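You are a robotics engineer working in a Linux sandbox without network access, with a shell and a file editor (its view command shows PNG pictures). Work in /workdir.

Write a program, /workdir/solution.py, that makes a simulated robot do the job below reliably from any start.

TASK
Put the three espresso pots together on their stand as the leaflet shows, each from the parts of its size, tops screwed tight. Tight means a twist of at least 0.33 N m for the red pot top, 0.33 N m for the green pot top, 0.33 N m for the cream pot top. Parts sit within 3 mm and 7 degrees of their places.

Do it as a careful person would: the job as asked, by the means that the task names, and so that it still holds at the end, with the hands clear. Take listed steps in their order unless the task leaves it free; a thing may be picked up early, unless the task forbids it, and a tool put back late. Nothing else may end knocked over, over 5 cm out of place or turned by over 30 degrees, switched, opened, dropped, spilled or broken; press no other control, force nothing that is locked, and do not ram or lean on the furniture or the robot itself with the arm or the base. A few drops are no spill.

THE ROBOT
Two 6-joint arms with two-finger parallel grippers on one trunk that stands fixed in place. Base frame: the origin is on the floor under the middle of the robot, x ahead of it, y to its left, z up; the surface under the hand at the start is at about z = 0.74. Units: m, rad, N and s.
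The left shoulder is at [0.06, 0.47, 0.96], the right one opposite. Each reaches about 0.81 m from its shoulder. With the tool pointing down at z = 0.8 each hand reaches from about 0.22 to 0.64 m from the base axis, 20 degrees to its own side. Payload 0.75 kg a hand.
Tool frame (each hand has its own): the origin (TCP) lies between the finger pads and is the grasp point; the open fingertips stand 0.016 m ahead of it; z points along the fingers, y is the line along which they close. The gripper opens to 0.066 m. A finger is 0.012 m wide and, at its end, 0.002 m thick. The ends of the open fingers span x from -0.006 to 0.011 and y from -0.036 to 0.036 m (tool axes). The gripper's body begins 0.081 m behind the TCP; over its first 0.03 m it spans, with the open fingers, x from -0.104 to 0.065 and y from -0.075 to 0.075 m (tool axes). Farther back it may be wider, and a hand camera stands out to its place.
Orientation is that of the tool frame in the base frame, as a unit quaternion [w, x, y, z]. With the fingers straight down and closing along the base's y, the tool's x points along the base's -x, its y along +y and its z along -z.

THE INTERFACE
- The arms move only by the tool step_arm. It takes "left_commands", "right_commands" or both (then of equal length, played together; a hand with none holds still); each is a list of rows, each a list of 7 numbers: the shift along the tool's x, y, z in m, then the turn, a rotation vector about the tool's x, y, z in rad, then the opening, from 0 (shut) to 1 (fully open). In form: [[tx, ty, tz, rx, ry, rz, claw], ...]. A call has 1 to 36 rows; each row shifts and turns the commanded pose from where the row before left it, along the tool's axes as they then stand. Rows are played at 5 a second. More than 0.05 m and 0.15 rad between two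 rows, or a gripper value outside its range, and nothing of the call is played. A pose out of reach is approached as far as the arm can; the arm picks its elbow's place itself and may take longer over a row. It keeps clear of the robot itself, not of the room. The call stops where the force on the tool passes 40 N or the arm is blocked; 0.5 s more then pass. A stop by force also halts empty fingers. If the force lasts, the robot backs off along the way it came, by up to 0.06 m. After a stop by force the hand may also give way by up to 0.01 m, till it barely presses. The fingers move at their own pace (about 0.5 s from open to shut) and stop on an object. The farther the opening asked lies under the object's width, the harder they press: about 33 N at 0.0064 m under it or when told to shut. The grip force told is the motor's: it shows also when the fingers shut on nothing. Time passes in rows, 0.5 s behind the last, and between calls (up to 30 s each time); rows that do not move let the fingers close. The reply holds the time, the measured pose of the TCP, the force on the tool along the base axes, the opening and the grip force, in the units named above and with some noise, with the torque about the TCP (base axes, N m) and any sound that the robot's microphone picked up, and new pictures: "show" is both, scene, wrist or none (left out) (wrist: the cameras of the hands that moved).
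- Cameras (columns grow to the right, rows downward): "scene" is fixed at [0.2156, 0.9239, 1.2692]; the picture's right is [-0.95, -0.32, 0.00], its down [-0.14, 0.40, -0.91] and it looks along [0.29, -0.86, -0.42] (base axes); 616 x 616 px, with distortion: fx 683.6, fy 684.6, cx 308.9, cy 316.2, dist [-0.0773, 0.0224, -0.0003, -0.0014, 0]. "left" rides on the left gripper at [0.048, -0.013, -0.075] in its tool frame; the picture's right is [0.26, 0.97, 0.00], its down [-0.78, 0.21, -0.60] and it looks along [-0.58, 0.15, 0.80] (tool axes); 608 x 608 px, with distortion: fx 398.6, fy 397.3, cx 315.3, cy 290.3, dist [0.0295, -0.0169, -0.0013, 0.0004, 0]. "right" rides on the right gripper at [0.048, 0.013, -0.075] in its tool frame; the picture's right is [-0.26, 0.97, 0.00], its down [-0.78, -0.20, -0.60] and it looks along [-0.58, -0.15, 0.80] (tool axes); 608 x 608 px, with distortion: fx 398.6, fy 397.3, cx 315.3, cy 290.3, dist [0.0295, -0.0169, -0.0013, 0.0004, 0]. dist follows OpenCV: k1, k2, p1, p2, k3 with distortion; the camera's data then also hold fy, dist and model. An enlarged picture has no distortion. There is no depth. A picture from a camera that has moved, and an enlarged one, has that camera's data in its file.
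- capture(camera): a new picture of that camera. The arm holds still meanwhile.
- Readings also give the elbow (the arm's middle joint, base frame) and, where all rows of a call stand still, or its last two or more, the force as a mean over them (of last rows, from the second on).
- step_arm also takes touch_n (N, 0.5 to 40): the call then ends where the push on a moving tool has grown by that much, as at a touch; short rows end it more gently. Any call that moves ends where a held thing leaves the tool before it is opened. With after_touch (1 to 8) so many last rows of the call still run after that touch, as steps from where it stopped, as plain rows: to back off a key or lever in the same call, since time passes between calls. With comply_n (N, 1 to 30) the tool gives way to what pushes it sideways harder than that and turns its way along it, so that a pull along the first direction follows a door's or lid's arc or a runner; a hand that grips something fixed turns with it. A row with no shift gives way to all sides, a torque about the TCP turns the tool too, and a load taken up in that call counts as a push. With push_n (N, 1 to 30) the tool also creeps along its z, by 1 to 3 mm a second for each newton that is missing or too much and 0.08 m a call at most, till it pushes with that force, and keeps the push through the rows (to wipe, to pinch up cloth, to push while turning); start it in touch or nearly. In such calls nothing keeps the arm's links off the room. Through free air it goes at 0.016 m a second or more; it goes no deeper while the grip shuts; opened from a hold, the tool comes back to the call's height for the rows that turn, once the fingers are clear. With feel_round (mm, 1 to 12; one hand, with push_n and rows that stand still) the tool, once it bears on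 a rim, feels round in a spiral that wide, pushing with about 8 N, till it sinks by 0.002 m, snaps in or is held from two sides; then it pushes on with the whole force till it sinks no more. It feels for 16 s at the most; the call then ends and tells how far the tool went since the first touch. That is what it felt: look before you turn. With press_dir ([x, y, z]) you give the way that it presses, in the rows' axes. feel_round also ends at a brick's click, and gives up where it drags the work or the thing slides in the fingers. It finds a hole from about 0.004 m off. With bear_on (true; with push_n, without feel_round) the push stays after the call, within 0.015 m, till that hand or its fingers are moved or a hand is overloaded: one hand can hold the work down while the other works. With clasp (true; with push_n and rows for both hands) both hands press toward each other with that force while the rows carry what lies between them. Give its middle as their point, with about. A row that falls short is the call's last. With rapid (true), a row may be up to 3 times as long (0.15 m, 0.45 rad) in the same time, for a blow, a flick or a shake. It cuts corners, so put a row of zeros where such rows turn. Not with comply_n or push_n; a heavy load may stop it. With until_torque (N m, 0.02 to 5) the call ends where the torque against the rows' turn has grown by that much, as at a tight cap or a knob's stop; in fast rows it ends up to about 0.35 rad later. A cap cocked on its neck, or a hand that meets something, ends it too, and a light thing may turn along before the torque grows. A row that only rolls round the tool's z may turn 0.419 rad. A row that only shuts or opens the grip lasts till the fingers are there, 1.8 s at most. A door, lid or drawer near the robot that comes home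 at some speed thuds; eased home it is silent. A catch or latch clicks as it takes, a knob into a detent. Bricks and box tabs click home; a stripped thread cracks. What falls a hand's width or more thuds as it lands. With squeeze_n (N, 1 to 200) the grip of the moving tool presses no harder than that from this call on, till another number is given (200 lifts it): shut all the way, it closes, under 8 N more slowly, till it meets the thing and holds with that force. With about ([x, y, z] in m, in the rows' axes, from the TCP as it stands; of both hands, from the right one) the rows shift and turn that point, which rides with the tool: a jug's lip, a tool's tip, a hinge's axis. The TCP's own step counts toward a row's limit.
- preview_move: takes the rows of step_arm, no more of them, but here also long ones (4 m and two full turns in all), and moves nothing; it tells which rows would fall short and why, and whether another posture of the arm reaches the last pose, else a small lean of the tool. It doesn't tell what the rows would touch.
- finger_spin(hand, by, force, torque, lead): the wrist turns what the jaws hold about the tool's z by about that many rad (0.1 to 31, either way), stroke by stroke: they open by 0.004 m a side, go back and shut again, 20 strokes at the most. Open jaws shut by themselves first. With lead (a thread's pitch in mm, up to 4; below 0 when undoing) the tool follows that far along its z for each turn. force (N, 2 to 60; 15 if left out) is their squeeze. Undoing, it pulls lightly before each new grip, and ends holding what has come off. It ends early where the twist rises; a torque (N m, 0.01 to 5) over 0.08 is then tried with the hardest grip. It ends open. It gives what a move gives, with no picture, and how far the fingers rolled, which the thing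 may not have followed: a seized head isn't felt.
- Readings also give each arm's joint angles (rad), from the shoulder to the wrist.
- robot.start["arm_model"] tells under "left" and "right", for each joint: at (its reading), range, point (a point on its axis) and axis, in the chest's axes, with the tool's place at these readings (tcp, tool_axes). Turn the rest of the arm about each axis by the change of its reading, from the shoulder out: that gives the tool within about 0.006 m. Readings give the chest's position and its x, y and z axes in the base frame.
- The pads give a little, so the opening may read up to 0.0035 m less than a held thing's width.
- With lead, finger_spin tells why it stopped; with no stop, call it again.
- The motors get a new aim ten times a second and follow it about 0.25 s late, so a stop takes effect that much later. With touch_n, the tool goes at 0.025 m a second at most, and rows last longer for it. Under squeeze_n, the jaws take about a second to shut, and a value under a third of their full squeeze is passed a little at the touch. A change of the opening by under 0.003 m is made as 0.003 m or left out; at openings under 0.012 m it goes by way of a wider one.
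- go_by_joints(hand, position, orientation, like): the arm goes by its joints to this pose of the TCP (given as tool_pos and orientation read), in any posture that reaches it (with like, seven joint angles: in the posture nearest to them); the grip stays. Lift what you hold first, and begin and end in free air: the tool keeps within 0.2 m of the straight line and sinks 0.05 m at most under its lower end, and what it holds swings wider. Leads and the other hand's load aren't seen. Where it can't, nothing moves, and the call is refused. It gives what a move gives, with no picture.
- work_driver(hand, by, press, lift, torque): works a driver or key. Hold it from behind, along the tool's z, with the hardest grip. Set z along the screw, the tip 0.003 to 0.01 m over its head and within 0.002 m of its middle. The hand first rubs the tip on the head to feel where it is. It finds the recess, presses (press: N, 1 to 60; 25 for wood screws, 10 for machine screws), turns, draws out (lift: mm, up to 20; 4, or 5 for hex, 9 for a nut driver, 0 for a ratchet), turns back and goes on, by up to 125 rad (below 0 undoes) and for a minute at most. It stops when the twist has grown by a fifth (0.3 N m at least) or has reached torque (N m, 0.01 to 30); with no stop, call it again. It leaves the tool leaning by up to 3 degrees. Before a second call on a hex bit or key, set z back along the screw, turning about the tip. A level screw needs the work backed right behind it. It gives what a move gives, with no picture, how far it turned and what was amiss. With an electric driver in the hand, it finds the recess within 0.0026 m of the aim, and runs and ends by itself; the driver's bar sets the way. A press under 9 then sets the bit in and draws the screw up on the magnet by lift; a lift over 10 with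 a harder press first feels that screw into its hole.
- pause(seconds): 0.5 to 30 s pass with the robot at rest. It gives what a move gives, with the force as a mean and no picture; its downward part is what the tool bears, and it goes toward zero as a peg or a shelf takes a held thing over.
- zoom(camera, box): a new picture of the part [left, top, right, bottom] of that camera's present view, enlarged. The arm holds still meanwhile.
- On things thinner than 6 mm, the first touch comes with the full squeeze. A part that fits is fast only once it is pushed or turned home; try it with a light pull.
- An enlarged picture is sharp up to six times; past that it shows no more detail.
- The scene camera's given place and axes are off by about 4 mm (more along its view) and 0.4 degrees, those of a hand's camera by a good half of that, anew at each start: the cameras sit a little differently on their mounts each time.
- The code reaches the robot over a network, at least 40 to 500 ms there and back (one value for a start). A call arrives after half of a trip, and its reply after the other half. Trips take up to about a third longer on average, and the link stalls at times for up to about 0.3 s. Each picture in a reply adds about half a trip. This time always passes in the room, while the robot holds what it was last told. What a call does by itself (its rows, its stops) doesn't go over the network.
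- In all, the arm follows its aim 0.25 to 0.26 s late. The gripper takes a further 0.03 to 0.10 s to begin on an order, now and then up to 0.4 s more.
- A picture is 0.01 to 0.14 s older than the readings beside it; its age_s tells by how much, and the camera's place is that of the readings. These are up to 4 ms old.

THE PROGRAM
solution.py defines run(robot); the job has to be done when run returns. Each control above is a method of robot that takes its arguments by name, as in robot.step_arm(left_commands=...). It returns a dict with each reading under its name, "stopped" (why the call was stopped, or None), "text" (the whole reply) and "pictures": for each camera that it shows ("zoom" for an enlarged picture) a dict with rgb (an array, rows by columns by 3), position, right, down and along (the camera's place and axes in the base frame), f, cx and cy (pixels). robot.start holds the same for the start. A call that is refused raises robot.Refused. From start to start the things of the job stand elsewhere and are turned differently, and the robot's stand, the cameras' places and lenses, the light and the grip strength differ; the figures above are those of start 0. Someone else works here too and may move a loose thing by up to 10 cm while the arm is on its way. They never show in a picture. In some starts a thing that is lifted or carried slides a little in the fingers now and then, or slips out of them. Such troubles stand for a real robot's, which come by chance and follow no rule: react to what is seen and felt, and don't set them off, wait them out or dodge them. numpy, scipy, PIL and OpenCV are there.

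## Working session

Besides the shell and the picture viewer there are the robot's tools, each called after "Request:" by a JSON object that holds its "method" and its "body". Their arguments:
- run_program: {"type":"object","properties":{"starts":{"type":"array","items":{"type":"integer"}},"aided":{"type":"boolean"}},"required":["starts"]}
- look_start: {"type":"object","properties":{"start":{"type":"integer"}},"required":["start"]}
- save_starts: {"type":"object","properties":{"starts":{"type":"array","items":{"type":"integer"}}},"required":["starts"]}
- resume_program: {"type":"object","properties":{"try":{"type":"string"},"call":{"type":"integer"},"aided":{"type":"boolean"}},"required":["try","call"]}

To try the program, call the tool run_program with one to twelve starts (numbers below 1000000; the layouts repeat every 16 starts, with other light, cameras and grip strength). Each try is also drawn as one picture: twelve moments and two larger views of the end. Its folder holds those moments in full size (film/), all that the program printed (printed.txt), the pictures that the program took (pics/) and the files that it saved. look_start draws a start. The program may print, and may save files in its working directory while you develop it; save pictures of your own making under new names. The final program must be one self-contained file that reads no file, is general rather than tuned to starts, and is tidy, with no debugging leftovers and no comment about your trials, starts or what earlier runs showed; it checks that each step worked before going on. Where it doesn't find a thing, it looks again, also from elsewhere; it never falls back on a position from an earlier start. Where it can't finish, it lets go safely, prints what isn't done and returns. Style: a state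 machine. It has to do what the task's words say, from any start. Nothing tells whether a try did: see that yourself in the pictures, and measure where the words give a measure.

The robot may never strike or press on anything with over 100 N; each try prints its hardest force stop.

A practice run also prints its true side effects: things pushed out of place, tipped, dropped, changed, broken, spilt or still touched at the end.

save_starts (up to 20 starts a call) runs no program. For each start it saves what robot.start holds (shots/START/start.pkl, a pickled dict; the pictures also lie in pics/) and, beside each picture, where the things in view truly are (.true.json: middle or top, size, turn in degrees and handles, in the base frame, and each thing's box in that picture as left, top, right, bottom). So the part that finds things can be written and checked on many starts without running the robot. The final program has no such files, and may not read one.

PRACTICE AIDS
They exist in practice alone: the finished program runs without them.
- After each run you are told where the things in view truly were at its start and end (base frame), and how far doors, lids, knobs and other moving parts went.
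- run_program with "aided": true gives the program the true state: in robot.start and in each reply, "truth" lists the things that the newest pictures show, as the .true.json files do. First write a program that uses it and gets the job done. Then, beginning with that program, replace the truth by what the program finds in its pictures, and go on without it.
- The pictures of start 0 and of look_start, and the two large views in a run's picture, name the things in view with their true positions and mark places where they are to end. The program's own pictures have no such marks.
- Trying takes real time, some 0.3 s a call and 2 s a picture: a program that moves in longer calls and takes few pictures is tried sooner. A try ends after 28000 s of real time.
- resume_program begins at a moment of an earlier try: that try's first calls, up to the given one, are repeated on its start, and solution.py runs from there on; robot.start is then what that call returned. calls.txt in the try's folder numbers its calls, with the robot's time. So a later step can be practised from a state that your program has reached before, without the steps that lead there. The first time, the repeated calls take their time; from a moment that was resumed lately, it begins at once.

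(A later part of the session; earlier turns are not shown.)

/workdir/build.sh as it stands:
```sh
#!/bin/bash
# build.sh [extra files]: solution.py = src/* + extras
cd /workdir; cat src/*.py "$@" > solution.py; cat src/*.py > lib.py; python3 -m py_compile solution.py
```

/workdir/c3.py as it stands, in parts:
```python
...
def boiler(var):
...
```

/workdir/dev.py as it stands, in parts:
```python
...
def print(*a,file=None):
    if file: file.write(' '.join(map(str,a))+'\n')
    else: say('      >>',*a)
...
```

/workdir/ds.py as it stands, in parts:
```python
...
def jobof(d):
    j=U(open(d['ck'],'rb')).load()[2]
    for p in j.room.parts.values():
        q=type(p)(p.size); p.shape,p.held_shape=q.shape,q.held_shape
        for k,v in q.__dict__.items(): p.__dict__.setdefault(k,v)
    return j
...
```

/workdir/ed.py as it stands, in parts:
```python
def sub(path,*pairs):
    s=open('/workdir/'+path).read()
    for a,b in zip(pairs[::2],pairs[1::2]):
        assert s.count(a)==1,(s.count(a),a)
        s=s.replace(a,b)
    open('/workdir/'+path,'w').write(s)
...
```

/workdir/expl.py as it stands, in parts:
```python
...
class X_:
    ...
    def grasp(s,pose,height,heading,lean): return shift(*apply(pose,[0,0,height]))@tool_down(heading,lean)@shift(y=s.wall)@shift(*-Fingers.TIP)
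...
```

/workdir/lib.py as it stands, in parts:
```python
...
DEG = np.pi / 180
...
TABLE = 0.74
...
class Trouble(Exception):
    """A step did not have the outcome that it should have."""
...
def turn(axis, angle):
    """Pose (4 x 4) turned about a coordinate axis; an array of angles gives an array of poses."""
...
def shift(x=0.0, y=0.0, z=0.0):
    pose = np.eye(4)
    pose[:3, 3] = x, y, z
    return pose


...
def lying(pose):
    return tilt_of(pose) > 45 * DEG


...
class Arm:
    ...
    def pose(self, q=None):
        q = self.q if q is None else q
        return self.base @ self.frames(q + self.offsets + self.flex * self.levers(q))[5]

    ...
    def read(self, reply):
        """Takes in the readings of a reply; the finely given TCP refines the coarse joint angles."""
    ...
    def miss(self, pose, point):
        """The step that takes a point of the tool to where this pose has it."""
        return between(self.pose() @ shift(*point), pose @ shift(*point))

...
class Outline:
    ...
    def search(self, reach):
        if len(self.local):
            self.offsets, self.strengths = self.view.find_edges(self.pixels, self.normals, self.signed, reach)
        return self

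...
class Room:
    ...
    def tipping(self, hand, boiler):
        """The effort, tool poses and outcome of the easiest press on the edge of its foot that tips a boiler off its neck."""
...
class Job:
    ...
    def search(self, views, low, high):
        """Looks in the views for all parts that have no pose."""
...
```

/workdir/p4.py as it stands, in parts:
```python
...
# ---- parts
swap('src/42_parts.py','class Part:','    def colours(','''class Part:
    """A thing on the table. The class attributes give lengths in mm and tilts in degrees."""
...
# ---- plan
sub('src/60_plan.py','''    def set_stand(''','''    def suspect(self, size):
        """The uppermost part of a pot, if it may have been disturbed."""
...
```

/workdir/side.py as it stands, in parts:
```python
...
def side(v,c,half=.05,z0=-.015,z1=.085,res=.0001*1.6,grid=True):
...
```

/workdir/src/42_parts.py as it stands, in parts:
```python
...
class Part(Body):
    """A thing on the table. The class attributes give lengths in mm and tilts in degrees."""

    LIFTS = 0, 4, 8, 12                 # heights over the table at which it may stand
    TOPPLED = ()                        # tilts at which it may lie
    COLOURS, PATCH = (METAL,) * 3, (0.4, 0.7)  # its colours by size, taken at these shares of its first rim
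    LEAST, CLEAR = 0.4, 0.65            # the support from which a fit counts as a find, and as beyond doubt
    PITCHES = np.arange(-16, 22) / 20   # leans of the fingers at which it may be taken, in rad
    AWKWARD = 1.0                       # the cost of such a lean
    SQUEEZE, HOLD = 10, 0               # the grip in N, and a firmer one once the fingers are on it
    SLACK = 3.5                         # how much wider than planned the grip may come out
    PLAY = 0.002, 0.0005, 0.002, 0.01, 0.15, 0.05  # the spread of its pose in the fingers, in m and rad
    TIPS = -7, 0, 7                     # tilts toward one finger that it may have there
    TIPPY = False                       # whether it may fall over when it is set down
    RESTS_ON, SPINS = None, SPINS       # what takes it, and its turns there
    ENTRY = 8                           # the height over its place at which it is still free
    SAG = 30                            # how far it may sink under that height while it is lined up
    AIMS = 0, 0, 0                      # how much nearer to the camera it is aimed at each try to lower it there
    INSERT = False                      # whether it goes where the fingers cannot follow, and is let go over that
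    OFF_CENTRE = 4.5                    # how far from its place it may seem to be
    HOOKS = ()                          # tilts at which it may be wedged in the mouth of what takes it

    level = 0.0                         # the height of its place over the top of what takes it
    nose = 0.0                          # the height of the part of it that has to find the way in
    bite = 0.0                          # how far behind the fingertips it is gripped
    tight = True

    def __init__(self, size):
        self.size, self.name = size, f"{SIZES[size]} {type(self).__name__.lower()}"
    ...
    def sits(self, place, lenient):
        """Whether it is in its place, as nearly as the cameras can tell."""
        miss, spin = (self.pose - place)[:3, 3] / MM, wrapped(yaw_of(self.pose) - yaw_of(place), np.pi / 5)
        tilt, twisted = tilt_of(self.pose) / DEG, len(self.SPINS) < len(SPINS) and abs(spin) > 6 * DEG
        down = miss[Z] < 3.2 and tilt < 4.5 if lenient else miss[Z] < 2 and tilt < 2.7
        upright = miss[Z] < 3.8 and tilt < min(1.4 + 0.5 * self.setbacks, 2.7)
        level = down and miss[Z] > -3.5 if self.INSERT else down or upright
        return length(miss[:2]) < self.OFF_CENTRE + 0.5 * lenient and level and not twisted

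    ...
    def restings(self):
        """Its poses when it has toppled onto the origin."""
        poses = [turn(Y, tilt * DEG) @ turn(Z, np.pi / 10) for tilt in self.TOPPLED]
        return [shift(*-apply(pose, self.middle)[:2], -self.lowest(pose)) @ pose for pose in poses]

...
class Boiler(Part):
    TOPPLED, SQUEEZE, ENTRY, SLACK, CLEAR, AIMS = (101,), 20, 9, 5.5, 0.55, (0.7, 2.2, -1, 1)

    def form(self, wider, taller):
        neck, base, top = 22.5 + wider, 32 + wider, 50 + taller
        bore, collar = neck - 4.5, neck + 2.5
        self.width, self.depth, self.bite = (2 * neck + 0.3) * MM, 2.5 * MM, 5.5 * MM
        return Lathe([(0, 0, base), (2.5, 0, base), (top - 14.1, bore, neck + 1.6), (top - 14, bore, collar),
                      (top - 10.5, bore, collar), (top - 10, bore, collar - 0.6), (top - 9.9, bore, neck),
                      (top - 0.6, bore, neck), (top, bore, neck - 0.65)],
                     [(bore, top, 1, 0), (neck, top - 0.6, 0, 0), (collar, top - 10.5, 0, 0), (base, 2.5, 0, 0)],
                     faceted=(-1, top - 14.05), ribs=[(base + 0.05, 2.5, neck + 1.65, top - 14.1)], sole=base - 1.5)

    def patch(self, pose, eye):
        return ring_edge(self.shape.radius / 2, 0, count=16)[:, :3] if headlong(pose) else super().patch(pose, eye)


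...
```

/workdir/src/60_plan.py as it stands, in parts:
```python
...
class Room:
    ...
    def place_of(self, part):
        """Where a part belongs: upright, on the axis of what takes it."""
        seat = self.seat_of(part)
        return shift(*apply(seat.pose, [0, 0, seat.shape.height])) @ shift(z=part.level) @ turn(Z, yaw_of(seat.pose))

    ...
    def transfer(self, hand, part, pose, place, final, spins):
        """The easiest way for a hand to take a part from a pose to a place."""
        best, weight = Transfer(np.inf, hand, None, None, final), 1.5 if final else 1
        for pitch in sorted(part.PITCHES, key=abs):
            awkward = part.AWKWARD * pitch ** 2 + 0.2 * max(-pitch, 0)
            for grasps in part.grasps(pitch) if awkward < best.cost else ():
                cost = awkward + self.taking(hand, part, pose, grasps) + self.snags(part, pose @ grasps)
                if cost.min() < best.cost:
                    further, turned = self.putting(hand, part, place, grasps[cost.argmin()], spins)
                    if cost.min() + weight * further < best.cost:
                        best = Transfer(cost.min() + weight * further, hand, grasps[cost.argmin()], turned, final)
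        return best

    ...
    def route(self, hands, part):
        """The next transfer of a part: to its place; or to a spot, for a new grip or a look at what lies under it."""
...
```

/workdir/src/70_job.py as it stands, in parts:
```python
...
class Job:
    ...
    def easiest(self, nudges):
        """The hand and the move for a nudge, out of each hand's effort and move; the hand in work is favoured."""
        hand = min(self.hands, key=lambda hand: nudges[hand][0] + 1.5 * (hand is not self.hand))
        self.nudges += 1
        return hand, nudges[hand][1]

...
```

```bash
cd /workdir; python3 - <<'E'
from ed import *
sub('src/42_parts.py','''    AWKWARD = 1.0                       # the cost of such a lean
''','''    SIDELONG = ()                       # further leans, for when it lies on its side
    AWKWARD = 1.0                       # the cost of such a lean
''','''    TOPPLED, SQUEEZE, ENTRY, SLACK, CLEAR, AIMS = (101,), 20, 9, 5.5, 0.55, (0.7, 2.2, -1, 1)
''','''    TOPPLED, SQUEEZE, ENTRY, SLACK, CLEAR, AIMS = (101,), 20, 9, 5.5, 0.55, (0.7, 2.2, -1, 1)
    SIDELONG = 1.2, 1.4, 1.6, 1.8, 2.0, 2.15
''')
sub('src/60_plan.py','for pitch in sorted(part.PITCHES, key=abs):','for pitch in sorted([*part.PITCHES, *(part.SIDELONG if lying(pose) else ())], key=abs):')
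E
./build.sh >/dev/null
cat > hs4.py <<'E'
from ds import *
import time
j=jobof(dict(ck='runs/062_start113/ck0171_inspect.pkl')); room=j.room; b=j.part; b.failures=[]
def show(w): return '%s %.1f f%d p%.2f'%(w.hand.side[0],w.cost,w.final,np.arccos(-w.grasp[2,2])) if w.cost<np.inf else 'inf'
if sys.argv[1]=='b':
    t=time.time(); w=room.route(j.hands,b); print(show(w),time.time()-t, None if w.cost==np.inf else (w.place[:3,3],w.place[:3,2],(b.pose@w.grasp)[:3,2]))
    P=b
else: P=room.parts[Top,1]; b.pose=None
for xy in ((0.62,0.25),(0.55,0.3),(0.4,0.33),(0.58,0.1)):
    out=[]
    for h in range(0,360,60):
        P.pose=shift(*xy,TABLE)@turn(Z,h*DEG)@P.restings()[0]
        if P is not b: b.pose=room.place_of(b); b.placed=True
        t=time.time(); w=room.route(j.hands,P); out.append(show(w)+' %.0fs'%(time.time()-t))
    print(xy,out,flush=True)
E
(timeout 150 python3 hs4.py b > b.txt 2>&1 &) ; timeout 150 python3 hs4.py t; sleep 5; cat b.txt
```

```text
(0.62, 0.25) ['inf 1s', 'l 2.0 f1 p0.81 0s', 'l 0.8 f1 p0.51 0s', 'l 1.0 f1 p0.61 0s', 'l 1.5 f1 p0.61 0s', 'inf 1s']
(0.55, 0.3) ['inf 1s', 'l 0.9 f1 p0.61 0s', 'l 0.8 f1 p0.51 0s', 'l 7.8 f1 p0.81 3s', 'l 1.3 f1 p0.61 0s', 'inf 1s']
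(0.4, 0.33) ['l 9.0 f1 p0.81 2s', 'l 0.7 f1 p0.51 0s', 'l 0.7 f1 p0.51 0s', 'l 0.7 f1 p0.51 0s', 'l 1.9 f1 p0.71 0s', 'l 1.6 f1 p0.51 0s']
(0.58, 0.1) ['inf 1s', 'l 1.8 f1 p0.81 0s', 'l 0.8 f1 p0.51 0s', 'l 10.9 f1 p0.71 3s', 'l 12.7 f1 p0.81 1s', 'inf 1s']
l 9.9 f0 p2.15 2.5825278759002686 (array([0.622, 0.338, 0.778]), array([-0.303, -0.934, -0.191]), array([ 0.372, -0.2  , -0.907]))
(0.62, 0.25) ['l 8.7 f0 p2.15 2s', 'l 1.7 f1 p1.20 0s', 'l 1.6 f1 p1.05 0s', 'l 1.7 f1 p1.20 0s', 'l 6.5 f0 p1.60 4s', 'l 8.4 f0 p1.60 3s']
```

```bash
cd /workdir; sleep 20; cat b.txt; ls runs/062_start113/ck017*; wc -l runs/062_start113/calls.txt; cat > e_h.py <<'E'

RESUME='062_start113/ck0171_inspect.pkl'
def HOOK(job):
    for h in job.hands: h.read(job.robot.start)
    job.part.setbacks=1; job.part.failures=[]
def STOP_AT(job):
    return job.state=='choose' and (job.room.parts[Boiler,1].placed or job.robot.n>260 or job.room.parts[Boiler,1].setbacks>4)
E
./build.sh dev.py e_h.py
```

```text
l 9.9 f0 p2.15 2.5825278759002686 (array([0.622, 0.338, 0.778]), array([-0.303, -0.934, -0.191]), array([ 0.372, -0.2  , -0.907]))
(0.62, 0.25) ['l 8.7 f0 p2.15 2s', 'l 1.7 f1 p1.20 0s', 'l 1.6 f1 p1.05 0s', 'l 1.7 f1 p1.20 0s', 'l 6.5 f0 p1.60 4s', 'l 8.4 f0 p1.60 3s']
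(0.55, 0.3) ['l 6.7 f0 p1.60 3s', 'l 1.7 f1 p1.05 0s', 'l 10.6 f0 p2.15 6s', 'l 2.1 f1 p1.05 0s', 'l 7.9 f1 p0.80 3s', 'l 5.7 f1 p1.20 3s']
(0.4, 0.33) ['l 8.0 f0 p1.60 4s', 'l 23.8 f1 p1.20 4s', 'l 1.4 f1 p1.05 0s', 'l 1.4 f1 p1.05 0s', 'l 3.7 f1 p1.20 5s', 'l 15.7 f0 p2.15 3s']
runs/062_start113/ck0171_choose.pkl
runs/062_start113/ck0171_inspect.pkl
runs/062_start113/ck0173_choose.pkl
runs/062_start113/ck0173_inspect.pkl
runs/062_start113/ck0175_choose.pkl
runs/062_start113/ck0175_locate.pkl
352 runs/062_start113/calls.txt
```

Request:
{"method": "resume_program", "body": {"try": "062_start113", "call": 292, "aided": true}}

```text
start 113: the program ran to its end; ended at 716 s after 161 calls; force stops 0; side effects: none; picture: runs/063_start113/film.png
truly, at the start (base frame, m): pot stand middle [0.419, 0.131, 0.749], turned -86.0 degrees; small pot boiler middle [0.452, 0.428, 0.773], turned -165.0 degrees; small coffee basket middle [0.583, -0.025, 0.763], turned -112.0 degrees; small gasket middle [0.408, -0.16, 0.757], turned -90.0 degrees; small filter disc middle [0.328, -0.248, 0.757], turned -90.0 degrees; red pot lid middle [0.49, -0.072, 0.764], turned -90.0 degrees; medium pot boiler middle [0.555, 0.395, 0.777], turned -90.0 degrees; medium coffee basket middle [0.542, -0.332, 0.767], turned 104.0 degrees; medium gasket middle [0.408, -0.248, 0.757], turned -90.0 degrees; medium filter disc middle [0.328, -0.072, 0.757], turned -90.0 degrees; green pot lid middle [0.698, -0.132, 0.756], turned 84.0 degrees; large pot boiler middle [0.296, 0.357, 0.781], turned 41.0 degrees; large coffee basket middle [0.451, -0.35, 0.771], turned -92.0 degrees; large gasket middle [0.408, -0.072, 0.757], turned -90.0 degrees; large filter disc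 middle [0.328, -0.16, 0.757], turned -90.0 degrees; cream pot lid middle [0.49, -0.16, 0.764], turned -90.0 degrees
truly, at the end (base frame, m): pot stand middle [0.419, 0.131, 0.749], turned -86.0 degrees; small pot boiler middle [0.359, 0.2, 0.777], turned 148.0 degrees; small coffee basket middle [0.583, -0.025, 0.763], turned -112.0 degrees; small gasket middle [0.408, -0.16, 0.757], turned -90.0 degrees; small filter disc middle [0.328, -0.248, 0.757], turned -90.0 degrees; red pot lid middle [0.49, -0.072, 0.764], turned -90.0 degrees; medium pot boiler middle [0.37, 0.06, 0.783], turned -85.0 degrees; medium coffee basket middle [0.542, -0.332, 0.767], turned 104.0 degrees; medium gasket middle [0.408, -0.248, 0.757], turned -90.0 degrees; medium filter disc middle [0.328, -0.072, 0.757], turned -90.0 degrees; green pot lid middle [0.698, -0.132, 0.756], turned 84.0 degrees; large pot boiler middle [0.474, 0.135, 0.785], turned 29.0 degrees; large coffee basket middle [0.451, -0.35, 0.771], turned -92.0 degrees; large gasket middle [0.408, -0.072, 0.757], turned -90.0 degrees; large filter disc middle [0.328, -0.16, 0.757], turned -90.0 degrees; cream pot lid middle [0.49, -0.16, 0.764], turned -90.0 degrees
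```

```bash
cd /workdir; cat b.txt; cat runs/063_start113/dev.txt | cut -c1-220 | head -150
```

```text
l 9.9 f0 p2.15 2.5825278759002686 (array([0.622, 0.338, 0.778]), array([-0.303, -0.934, -0.191]), array([ 0.372, -0.2  , -0.907]))
(0.62, 0.25) ['l 8.7 f0 p2.15 2s', 'l 1.7 f1 p1.20 0s', 'l 1.6 f1 p1.05 0s', 'l 1.7 f1 p1.20 0s', 'l 6.5 f0 p1.60 4s', 'l 8.4 f0 p1.60 3s']
(0.55, 0.3) ['l 6.7 f0 p1.60 3s', 'l 1.7 f1 p1.05 0s', 'l 10.6 f0 p2.15 6s', 'l 2.1 f1 p1.05 0s', 'l 7.9 f1 p0.80 3s', 'l 5.7 f1 p1.20 3s']
(0.4, 0.33) ['l 8.0 f0 p1.60 4s', 'l 23.8 f1 p1.20 4s', 'l 1.4 f1 p1.05 0s', 'l 1.4 f1 p1.05 0s', 'l 3.7 f1 p1.20 5s', 'l 15.7 f0 p2.15 3s']
(0.58, 0.1) ['l 8.1 f0 p1.80 2s', 'l 2.0 f1 p1.20 0s', 'l 7.0 f1 p1.20 5s', 'l 5.1 f1 p1.20 4s', 'l 13.2 f0 p2.15 4s', 'l 10.1 f0 p2.15 3s']
171   inspect
      examined 173 medium boiler n124 sup 0.58 [-0.2, 0.8, 0.5] tilt 98.6
173 == approach medium boiler left cost 9.97 final False pitch 1.80 at [583.3, 257.6, 783.9]
      examined 175 medium boiler n124 sup 0.56 [0.0, -0.5, -0.6] tilt 98.6
175   align
      flat_fit 177 medium boiler n121 sup 0.51 [-0.4, -0.1, -0.6] tilt 99.0
177   take
      unsettled 180 185 [1.6, -0.1, 0.0, -10.3, -10.6, -3.0]
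      open 57.8 of 53.3
187   carry
      held_fit 190 medium boiler n73 sup 0.55 [-1.5, -1.2, -2.5] tilt 100.4
190   lower
      held_fit 192 medium boiler n73 sup 0.56 [0.0, 0.0, 0.0] tilt 100.9
      settled 192 192 True [-0.1, -0.4, 1.0]
      sink 192 196 [2.0, -0.3, 5.1] q [-0.22  0.85  1.33 -0.69  0.99 -2.86]
196   lower
      held_fit 198 medium boiler n70 sup 0.60 [2.0, -0.1, -0.9] tilt 97.3
      settled 198 210 False [-0.7, 1.6, -1.8]
      sink 210 214 [0.9, -0.3, 4.6] q [-0.2   0.85  1.33 -0.7   1.01 -2.79]
214   lower
      held_fit 216 medium boiler n65 sup 0.58 [1.8, 0.9, 2.9] tilt 102.7
      settled 216 217 True [0.0, 0.4, 2.3]
      sink 217 222 [0.9, -0.6, 7.6] q [-0.22  0.81  1.42 -0.78  0.89 -2.82]
222   lower
      held_fit 224 medium boiler n65 sup 0.55 [0.0, 0.0, -0.0] tilt 100.2
      settled 224 236 False [0.2, 0.2, -0.6]
      sink 236 240 [1.8, 0.1, 8.3] q [-0.24  0.8   1.41 -0.7   0.89 -2.86]
242 == approach medium boiler left cost 3.40 final True pitch 1.20 at [609.6, 241.0, 777.5]
      examined 244 medium boiler n213 sup 0.53 [6.6, 1.6, -6.9] tilt 97.4
244   align
      flat_fit 246 medium boiler n197 sup 0.44 [-0.5, -1.6, -0.1] tilt 97.7
246   take
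      open 52.4 of 53.3
256   carry
      held_fit 259 medium boiler n76 sup 0.56 [1.4, 1.5, 0.7] tilt 5.4
      seat_fit 260 ring n3 sup 0.23 [-0.5, -0.6, -0.0] tilt 0.0
      seat_fit 260 ring n3 sup 0.23 [-0.5, -0.6, -0.0] tilt 0.0
260   lower
      held_fit 262 medium boiler n77 sup 0.57 [-2.2, -1.2, 0.3] tilt 2.5
      settled 262 270 True [0.2, 0.0, -4.8]
      sink 270 274 [1.8, 1.1, 4.9] q [-1.29  0.9   1.36  1.18  1.33 -2.26]
274   lower
      held_fit 276 medium boiler n69 sup 0.56 [-5.2, -0.8, 0.6] tilt 1.7
      settled 276 282 True [-0.1, 0.1, -0.5]
      sink 282 288 [1.9, 0.9, 4.8] q [-1.31  0.9   1.44  1.28  1.31 -2.36]
288   lower
      held_fit 290 medium boiler n55 sup 0.53 [-7.2, -5.0, -1.1] tilt 7.2
      settled 290 302 False [0.5, -0.0, -1.5]
      sink 302 307 [-0.3, -0.8, 6.2] q [-1.3   0.95  1.36  1.28  1.4  -2.33]
307   lower
      held_fit 309 medium boiler n56 sup 0.61 [1.8, 0.8, 0.3] tilt 4.3
      settled 309 321 False [0.3, -0.8, -0.9]
      sink 321 328 [0.1, -0.0, 2.8] q [-1.33  0.96  1.39  1.34  1.41 -2.39]
330   verify
      placed_fit 332 medium boiler n141 sup 0.70 [2.7, 1.3, 1.6] tilt 2.7
      >> The medium boiler is in its place.
      offset [0.1, 0.6, -0.1] choose True True TRUE [-0.6, 0.8, 2.0] tilt 3 yaw -85.0 (0)
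```

```bash
cd /workdir; python3 - <<'E'
import glob,re,collections
R=collections.defaultdict(list)
for f in sorted(glob.glob('runs/0[3-6]*/dev.txt')):
    last=None
    for l in open(f):
        m=re.search(r'placed_fit \d+ (\w+) (\w+) n\d+ sup ([\d.]+) \[(.*?)\] tilt ([\d.]+)',l)
        if m: last=m.groups()
        m=re.search(r'offset .*?\] (\w+) (True|False) \w+ TRUE \[(.*?)\] tilt (\w+)',l)
        if m and last and last[1] in('boiler','top','lid'):
            R[last[1]].append((float(last[4]),m.group(4),m.group(3),m.group(2),last[0],last[2],last[3],f[5:-8])); last=None
for k,v in R.items():
    print(k,len(v),'zero-tilt',sum(x[0]<0.5 for x in v))
    for x in sorted(v):
        if 1.0<x[0]<6 or (x[1] not in('0','None','1') and x[0]<6): print('  ',x)
E
```

```text
boiler 175 zero-tilt 107
   (0.0, '180', '270.4, 168.8, -12.0', 'False', 'medium', '0.19', '-3.7, -5.2, -0.1', '060_start113')
   (1.2, '0', '1.8, 0.5, 0.0', 'True', 'small', '0.57', '1.2, 0.0, -0.3', '056_start101')
   (1.4, '0', '0.5, 0.2, 0.0', 'False', 'small', '0.49', '0.6, -1.2, 2.1', '043_start39')
   (1.4, '0', '1.0, -1.3, 0.0', 'False', 'small', '0.48', '0.4, -0.6, 3.1', '056_start111')
   (1.6, '0', '1.0, -0.3, 0.0', 'False', 'small', '0.49', '0.7, -0.7, 3.0', '056_start111')
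   (1.6, '3', '0.3, 0.3, 2.0', 'False', 'medium', '0.46', '-1.3, 0.9, 3.0', '050_start89')
   (1.8, '0', '0.0, 1.7, 0.0', 'False', 'small', '0.50', '1.4, 2.0, 3.2', '056_start111')
   (1.9, '0', '2.1, -0.7, 0.0', 'True', 'medium', '0.44', '-2.8, 2.1, 1.3', '050_start90')
   (2.1, '0', '-1.7, 1.0, 0.0', 'True', 'small', '0.49', '2.5, -0.5, 1.8', '056_start105')
   (2.2, '3', '-0.1, 0.2, 2.0', 'False', 'large', '0.48', '1.7, -2.0, 2.5', '043_start41')
   (2.7, '3', '-0.6, 0.8, 2.0', 'True', 'medium', '0.70', '2.7, 1.3, 1.6', '063_start113')
   (3.1, '3', '0.3, 0.3, 2.0', 'False', 'medium', '0.52', '0.1, 0.0, 3.4', '048_start57')
   (3.1, '3', '0.4, -0.9, 2.0', 'False', 'medium', '0.51', '1.1, -1.9, 2.0', '043_start35')
   (3.2, '2', '0.2, -1.5, 2.0', 'False', 'large', '0.50', '0.7, -0.2, 3.0', '043_start40')
   (3.2, '3', '-0.5, 0.2, 1.0', 'False', 'small', '0.48', '1.4, -0.1, 2.7', '043_start39')
   (3.2, '3', '1.0, -0.0, 2.0', 'False', 'large', '0.44', '1.3, -1.6, 3.2', '043_start35')
   (3.5, '3', '-0.3, -0.6, 2.0', 'False', 'medium', '0.52', '1.2, -2.5, 3.5', '043_start39')
   (3.5, '3', '0.2, 0.9, 2.0', 'False', 'large', '0.38', '1.7, 0.8, 2.9', '043_start42')
   (3.5, '3', '0.9, -0.8, 2.0', 'False', 'medium', '0.55', '-0.1, -2.5, 2.4', '050_start88')
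   (3.8, '3', '0.8, -1.1, 2.0', 'False', 'large', '0.45', '1.6, 0.3, 2.8', '043_start36')
   (4.3, '4', '0.3, 0.3, 2.0', 'False', 'medium', '0.41', '1.8, -0.7, 3.1', '048_start57')
   (4.5, '4', '0.8, -0.1, 2.0', 'False', 'large', '0.47', '1.6, 1.3, 4.1', '043_start36')
   (4.6, '6', '1.1, -1.1, 3.0', 'False', 'medium', '0.53', '4.0, -3.6, 2.9', '050_start80')
   (4.7, '0', '0.4, -1.4, 0.0', 'False', 'small', '0.36', '-0.1, -2.3, 3.7', '043_start42')
   (5.3, '5', '1.9, -0.0, 2.0', 'False', 'small', '0.40', '2.1, -0.3, 3.2', '043_start38')
   (5.3, '6', '-2.8, 1.2, 3.0', 'False', 'medium', '0.48', '-4.6, 0.2, 3.7', '050_start91')
   (5.4, '6', '2.9, 1.0, 3.0', 'False', 'small', '0.38', '3.7, 0.8, 3.7', '043_start38')
   (5.5, '180', '270.4, 168.8, -12.0', 'False', 'medium', '0.17', '-7.5, -2.3, 2.9', '060_start113')
top 20 zero-tilt 18
   (0.1, '14', '-84.0, 423.0, -51.0', 'True', 'small', '0.78', '1.4, 0.1, 1.4', '049_start71')
lid 20 zero-tilt 19
   (1.0, '7', '9.0, -3.0, 3.0', 'False', 'small', '0.33', '-0.6, -0.4, -0.8', '048_start51')
```

```bash
cd /workdir; python3 - <<'E'
from ed import *
sub('src/42_parts.py','''        down = miss[Z] < 3.2 and tilt < 4.5 if lenient else miss[Z] < 2 and tilt < 2.7
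        upright = miss[Z] < 3.8 and tilt < min(1.4 + 0.5 * self.setbacks, 2.7)
''','''        down = miss[Z] < 3.2 and tilt < 4.5 if lenient else miss[Z] < 2 and tilt < self.OFF_LEVEL
        upright = miss[Z] < 3.8 and tilt < min(1.4 + 0.5 * self.setbacks, self.OFF_LEVEL)
''','''    OFF_CENTRE = 4.5                    # how far from its place it may seem to be
''','''    OFF_CENTRE, OFF_LEVEL = 4.5, 2.7    # how far from its place, and how tilted, it may seem to be
''','''    SIDELONG = 1.2, 1.4, 1.6, 1.8, 2.0, 2.15
''','''    SIDELONG, OFF_LEVEL = (1.2, 1.4, 1.6, 1.8, 2.0, 2.15), 2.3
''')
E
diff -r src_c19 src; awk 'length>135{print FILENAME": "FNR": "length}' src/*.py; ./build.sh dev.py dry.py; (time timeout 200 python3 mock.py 041_start0 77) 2>&1 | tail -5; tail -15 /tmp/mock/dev.txt
```

```text
diff -r src_c19/10_base.py src/10_base.py
88a89,92
> def headlong(pose):
>     return tilt_of(pose) > 160 * DEG
> 
> 
diff -r src_c19/40_shapes.py src/40_shapes.py
102c102
<     ribs: (radius, height, radius, height) of the edges between the ten sides.
---
>     ribs: (radius, height, radius, height) of the edges between the ten sides; sole: the radius of a ten-sided underside.
105c105
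<     def __init__(self, slices, rims, flanks=(), faceted=(0, 0), ribs=()):
---
>     def __init__(self, slices, rims, flanks=(), faceted=(0, 0), ribs=(), sole=0):
107c107
<         self.rims, self.flanks = rims, flanks
---
>         self.rims, self.flanks, self.sole = rims, flanks, sole
149a150,151
>         if self.sole and eye[Z] < -distance:
>             found.append(ring_edge(self.sole * MM, 0, sides=10))
diff -r src_c19/42_parts.py src/42_parts.py
23a24
>     SIDELONG = ()                       # further leans, for when it lies on its side
35c36
<     OFF_CENTRE = 4.5                    # how far from its place it may seem to be
---
>     OFF_CENTRE, OFF_LEVEL = 4.5, 2.7    # how far from its place, and how tilted, it may seem to be
50,51c51,52
<     def colours(self, pose, view):
<         """Pixels of its own colour in a view. On its side, what does not face upward may mirror the table."""
---
>     def patch(self, pose, eye):
>         """Points of it that show its own colour to an eye. On its side, what does not face upward may mirror the table."""
54,59c55,61
<             facing = unit((unit(view.eye - pose[:3, 3]) + [0, 0, 1]) @ pose[:3, :2])
<             patch = np.c_[np.outer([*self.shape.walls(heights)][1], facing), heights]
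<         else:
<             radius, height = np.array(self.shape.rims[0][:2]) * MM
<             patch = np.vstack([ring_edge(radius * share, height, count=16)[:, :3] for share in self.PATCH])
<         pixels = view.project(apply(pose, patch))
---
>             facing = unit((unit(eye - pose[:3, 3]) + [0, 0, 1]) @ pose[:3, :2])
>             return np.c_[np.outer([*self.shape.walls(heights)][1], facing), heights]
>         radius, height = np.array(self.shape.rims[0][:2]) * MM
>         return np.vstack([ring_edge(radius * share, height, count=16)[:, :3] for share in self.PATCH])
> 
>     def colours(self, pose, view):
>         pixels = view.project(apply(pose, self.patch(pose, view.eye)))
101,102c103,104
<         down = miss[Z] < 3.2 and tilt < 4.5 if lenient else miss[Z] < 2 and tilt < 2.7
<         upright = miss[Z] < 3.8 and tilt < min(1.4 + 0.5 * self.setbacks, 2.7)
---
>         down = miss[Z] < 3.2 and tilt < 4.5 if lenient else miss[Z] < 2 and tilt < self.OFF_LEVEL
>         upright = miss[Z] < 3.8 and tilt < min(1.4 + 0.5 * self.setbacks, self.OFF_LEVEL)
171a174
>     SIDELONG, OFF_LEVEL = (1.2, 1.4, 1.6, 1.8, 2.0, 2.15), 2.3
181c184,187
<                      faceted=(-1, top - 14.05), ribs=[(base + 0.05, 2.5, neck + 1.65, top - 14.1)])
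---
>                      faceted=(-1, top - 14.05), ribs=[(base + 0.05, 2.5, neck + 1.65, top - 14.1)], sole=base - 1.5)
> 
>     def patch(self, pose, eye):
>         return ring_edge(self.shape.radius / 2, 0, count=16)[:, :3] if headlong(pose) else super().patch(pose, eye)
diff -r src_c19/45_search.py src/45_search.py
201a202,210
>     def inverted(self, part, known):
>         """Finds of a lost boiler that stands on its head, at the places where its foot seems to show."""
>         if not isinstance(part, Boiler) or part.lost_at is None:
>             return []
>         foot = TABLE + part.shape.height
>         score = self.pooled((plan.circles(self.area, 0.95 * part.shape.radius, foot - 2 * MM) for plan in self.plans), foot)
>         peaks = self.area.peaks(self.area.clear(score, known), 16)
>         return self.judge(part, [shift(*place, foot) @ turn(Y, np.pi) for place, _ in peaks], known)
> 
222c231
<         for method in (self.standing, self.toppled, self.tumbled):
---
>         for method in (self.standing, self.toppled, self.inverted, self.tumbled):
diff -r src_c19/60_plan.py src/60_plan.py
108c108
<         for pitch in sorted(part.PITCHES, key=abs):
---
>         for pitch in sorted([*part.PITCHES, *(part.SIDELONG if lying(pose) else ())], key=abs):
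182a183,198
> 
>     def tipping(self, hand, boiler):
>         """The effort, tool poses and outcome of the easiest press on the edge of its foot that tips a boiler off its neck."""
>         found = []
>         for heading in SPINS:
>             edge = shift(*boiler.rim(boiler.pose)) @ turn(Z, heading) @ shift(boiler.width / 2)
>             tips = apply(edge @ turn(Y, np.linspace(0, 0.9, 7)), [[4 * MM, 0, boiler.shape.height - 5 * MM]])[:, 0]
>             tips = np.vstack([tips[0] + [0, 0, 9 * MM], tips, tips[-1] + 30 * MM * edge[:3, X]])
>             fallen = edge @ turn(Y, np.pi / 2) @ inverse(edge) @ boiler.pose
>             crowded = np.interp(self.clearance(apply(fallen, boiler.points())[None], [boiler])[0] / MM, (-20, 0, 30), (20, 4, 0))
>             for lean, roll in itertools.product((0.35, 0.6), (0, np.pi)):
>                 tool = tool_down(heading + np.pi, lean) @ shift(-4 * MM) @ turn(Z, roll) @ shift(*-Fingers.TIP)
>                 poses = np.array([shift(*tip) @ tool for tip in tips])
>                 cost = self.effort(hand, poses, 0, [boiler]) + boiler.unease(poses, 0.15, 0.3)
>                 found.append((cost.max() + crowded, (poses, fallen)))
>         return min(found, key=lambda one: one[0])
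diff -r src_c19/70_job.py src/70_job.py
179c179
<         """The hand and tool pose for a nudge, out of each hand's effort and pose; the hand in work is favoured."""
---
>         """The hand and the move for a nudge, out of each hand's effort and move; the hand in work is favoured."""
331a332,333
>                 if isinstance(part, Boiler) and headlong(part.pose):
>                     return "overturn"
333a336,348
>         return "locate"
> 
>     def overturn(self):
>         """Tips a boiler that stands on its head onto its side, where it can be gripped."""
>         boiler = self.part
>         hand, (poses, fallen) = self.easiest({hand: self.room.tipping(hand, boiler) for hand in self.hands})
>         hand.open_to(0)
>         self.travel(hand, shift(z=30 * MM) @ poses[0])
>         self.reach(poses[0], Fingers.TIP, 10 * MM)
>         hand.glide(*poses[1:], speed=0.12, rest=3)
>         hand.withdraw([0, 0, 45 * MM])
>         boiler.failures.append(poses[0])
>         boiler.pose = fallen

real	0m13.079s
user	0m12.975s
sys	0m0.456s
866   verify
      >> The medium lid is in its place.
      offset [0.0, 0.0, 0.0] choose True True TRUE [-84.0, -901.0, -73.0] tilt 0 yaw 140.0 (-791)
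868 == approach large lid right cost 0.70 final True pitch 0.65 at [550.5, -350.4, 746.4]
870   take
      unsettled 871 876 [-0.1, -0.0, 2.6, -8.5, 2.2, 0.7]
      open 15.0 of 15.0
880   carry
883   lower
      settled 885 886 True [-0.1, 0.1, -3.3]
      sink 886 889 [-0.2, -0.0, -0.9] q [ 0.77  0.67  1.19 -0.12  0.66  0.26]
891   verify
      >> The large lid is in its place.
      offset [0.0, 0.0, 0.0] choose True True TRUE [-70.0, -741.0, -73.0] tilt 0 yaw -91.0 (-816)
893   finish
```

```bash
cd /workdir; python3 - <<'E'
from ed import *
sub('src/70_job.py','''        hand, (poses, fallen) = self.easiest({hand: self.room.tipping(hand, boiler) for hand in self.hands})
''','''        tippings = {hand: self.room.tipping(hand, boiler) for hand in self.hands}
        hand, (poses, fallen) = self.easiest(tippings)
        if tippings[hand][0] == np.inf:
            raise Trouble(f"no hand can tip the {boiler.name}")
''')
E
python3 - <<'E'
import glob,json,os
for f in sorted(glob.glob('runs/0[2-5]*/log.jsonl')):
    L=[json.loads(l) for l in open(f)]
    T={}
    for i,l in enumerate(L):
        if l.get('stopped') and 'left the tool' in l['stopped']:
            side='left' if '(left' in l['stopped'] else 'right'
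            p=l.get(side+'_tool_pos')
            # thing nearest the tool shortly before
            best=None
            for m in L[max(0,i-3):i]:
                q=m.get(side+'_tool_pos')
                for t in m.get('truth',[]) or []:
                    if q and 'stand' not in t['name']:
                        d=sum((a-b)**2 for a,b in zip(t['centre'],q))**.5
                        if best is None or d<best[0]: best=(d,t['name'])
            if not best: print(f[5:-10],l['n'],'?',p); continue
            after=[(t['centre'],t.get('tilt')) for m in L[i+1:i+8] for t in m.get('truth',[]) or [] if t['name']==best[1]]
            print(f[5:-10],l['n'],best[1],p,after[-1:] )
E
```

```text
041_start0 227 medium coffee basket [0.4055, -0.1532, 0.9203] [([0.01, -0.264, 0.027], 180)]
043_start0 173 small coffee basket [0.7163, -0.3457, 0.8094] [([0.715, -0.338, 0.763], 0)]
043_start0 259 large coffee basket [0.7584, -0.4347, 0.9071] [([0.754, -0.541, 0.758], 63)]
043_start35 775 small filter disc [0.5611, 0.0598, 0.8686] [([0.381, 0.09, 0.932], 43)]
043_start37 176 small coffee basket [0.6466, -0.2763, 0.8103] [([0.652, -0.25, 0.754], 63)]
043_start40 88 small pot boiler [0.4668, 0.1562, 0.8789] [([0.478, 0.202, 0.773], 0)]
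048_start51 332 medium gasket [0.4231, 0.0135, 0.9168] [([0.478, -0.05, 0.824], 10)]
049_start68 575 large gasket [0.4259, 0.2315, 0.9088] [([0.473, -0.026, 0.821], 0)]
049_start69 316 small gasket [0.4145, -0.2452, 0.7832] [([0.406, -0.255, 0.757], 0)]
049_start72 381 medium filter disc [0.3255, -0.2513, 0.7931] [([0.329, -0.268, 0.757], 0)]
049_start72 451 large filter disc [0.3852, -0.0406, 0.8944] [([0.365, -0.047, 0.754], 180)]
049_start74 357 small coffee basket [0.4386, -0.0146, 0.8065] [([0.453, -0.006, 0.783], 0)]
049_start75 117 medium pot boiler [0.5888, 0.1328, 0.8804] [([0.586, 0.176, 0.774], 9)]
049_start76 117 medium pot boiler [0.555, 0.2261, 0.8336] [([0.561, 0.227, 0.777], 0)]
050_start82 773 cream pot lid [0.4938, -0.2538, 0.9028] [([0.496, -0.279, 0.764], 0)]
050_start86 232 small coffee basket [0.7488, -0.4324, 0.8599] [([0.79, -0.409, 0.754], 63)]
050_start88 294 small coffee basket [0.653, -0.2191, 0.7943] [([0.641, -0.217, 0.754], 63)]
050_start88 416 large coffee basket [0.4329, 0.0315, 0.8538] [([0.44, -0.005, 0.791], 0)]
050_start88 418 large coffee basket [0.4328, 0.0316, 0.8537] [([0.44, -0.005, 0.791], 0)]
056_start100 393 large gasket [0.4729, -0.0491, 0.8726] [([0.469, -0.028, 0.832], 22)]
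056_start101 88 small pot boiler [0.43, 0.1322, 0.8877] [([0.432, 0.232, 0.767], 98)]
056_start101 110 small pot boiler [0.4449, 0.2622, 0.791] [([0.441, 0.22, 0.767], 98)]
056_start102 390 medium gasket [0.3884, 0.0032, 0.8625] [([0.451, 0.042, 0.754], 0)]
```

```bash
cd /workdir; grep -n -A42 "^4[345][0-9] == approach large disc" runs/049_start72/dev.txt | cut -c1-170 | head -70; ls runs/049_start72/ck04[4-7]*; ./build.sh >/dev/null; python3 fo.py 049_start72 453 455 457 459 461 463 465 467
```

```text
197:433 == approach large disc left cost 0.26 final True pitch 0.45 at [440.4, -2.4, 823.5]
198-      examined 436 large disc n60 sup 0.85 [-0.3, -0.9, -1.9] tilt 1.5
199-436   align
200-      flat_fit 438 large disc n60 sup 0.82 [-0.5, 0.4, 1.6] tilt 1.4
201-438   take
202-      open 60.4 of 61.0
203-450   carry
204-      >> In state carry: the left arm was stopped: stopped in row 5 (left hand): the held thing left the tool; the commanded pose is now the measured one
205-      !! recover stopped in row 5 (left hand): the held thing left the tool; the commanded pose is now the measured one open 37.4
206-451   recover
207-      !! locate None open 0.0
208-454   locate
209-461 == approach large disc right cost 0.41 final True pitch 0.40 at [360.4, -44.2, 749.1]
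210-      examined 463 large disc n58 sup 0.84 [-0.1, 0.9, 1.6] tilt 0.3
211-463   take
212-      unsettled 464 469 [0.7, 0.3, 2.8, 3.1, -5.7, 3.5]
213-      unsettled 470 475 [-0.1, -2.0, -4.1, -8.1, 6.8, 0.2]
214-      open 58.8 of 61.0
215-477   carry
216-      held_fit 479 large disc n54 sup 0.81 [2.3, 0.5, -0.5] tilt 1.2
217-      seat_fit 480 large basket n52 sup 0.78 [-0.0, -1.1, -0.1] tilt 0.0
218-480   lower
219-      held_fit 482 large disc n54 sup 0.83 [0.1, 0.0, -0.1] tilt 0.6
220-      settled 482 488 True [0.4, 0.2, -2.3]
221-490   verify
222-      placed_fit 492 large disc n60 sup 0.82 [0.5, -0.1, 1.0] tilt 0.0
223-      offset [0.5, -0.1, -0.0] choose True True TRUE [1.0, -2.0, 3.0] tilt 180 yaw -108.0 (0)
224-492 == approach small top left cost 1.41 final True pitch 0.71 at [341.5, 425.5, 740.9]
225-492   sight
226-      seat_fit 495 small boiler n103 sup 0.37 [-1.2, 0.8, 0.1] tilt 0.1
227-495 == approach small top left cost 1.41 final True pitch 0.71 at [341.5, 425.5, 740.9]
228-      examined 497 small top n176 sup 0.71 [-1.0, -1.2, 2.7] tilt 9.0
229-497 == approach small top left cost 1.44 final True pitch 0.71 at [340.4, 424.3, 743.6]
230-      examined 499 small top n177 sup 0.70 [-0.2, -0.2, -0.5] tilt 9.2
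231-499 == approach small top left cost 1.43 final True pitch 0.71 at [340.2, 424.2, 743.1]
232-      examined 501 small top n179 sup 0.73 [0.1, 0.5, 0.4] tilt 9.0
233-501 == approach small top left cost 1.44 final True pitch 0.71 at [340.3, 424.7, 743.6]
234-      examined 503 small top n175 sup 0.69 [0.0, -0.7, -0.1] tilt 9.3
235-503   take
236-      open 4.3 of 2.6
237-510   carry
238-      held_fit 513 small top n135 sup 0.71 [1.2, -12.0, 1.0] tilt 12.1
239-513   lower
runs/049_start72/ck0450_carry.pkl
runs/049_start72/ck0451_recover.pkl
runs/049_start72/ck0454_locate.pkl
runs/049_start72/ck0461_approach.pkl
runs/049_start72/ck0461_choose.pkl
runs/049_start72/ck0463_take.pkl
runs/049_start72/ck0477_carry.pkl
```

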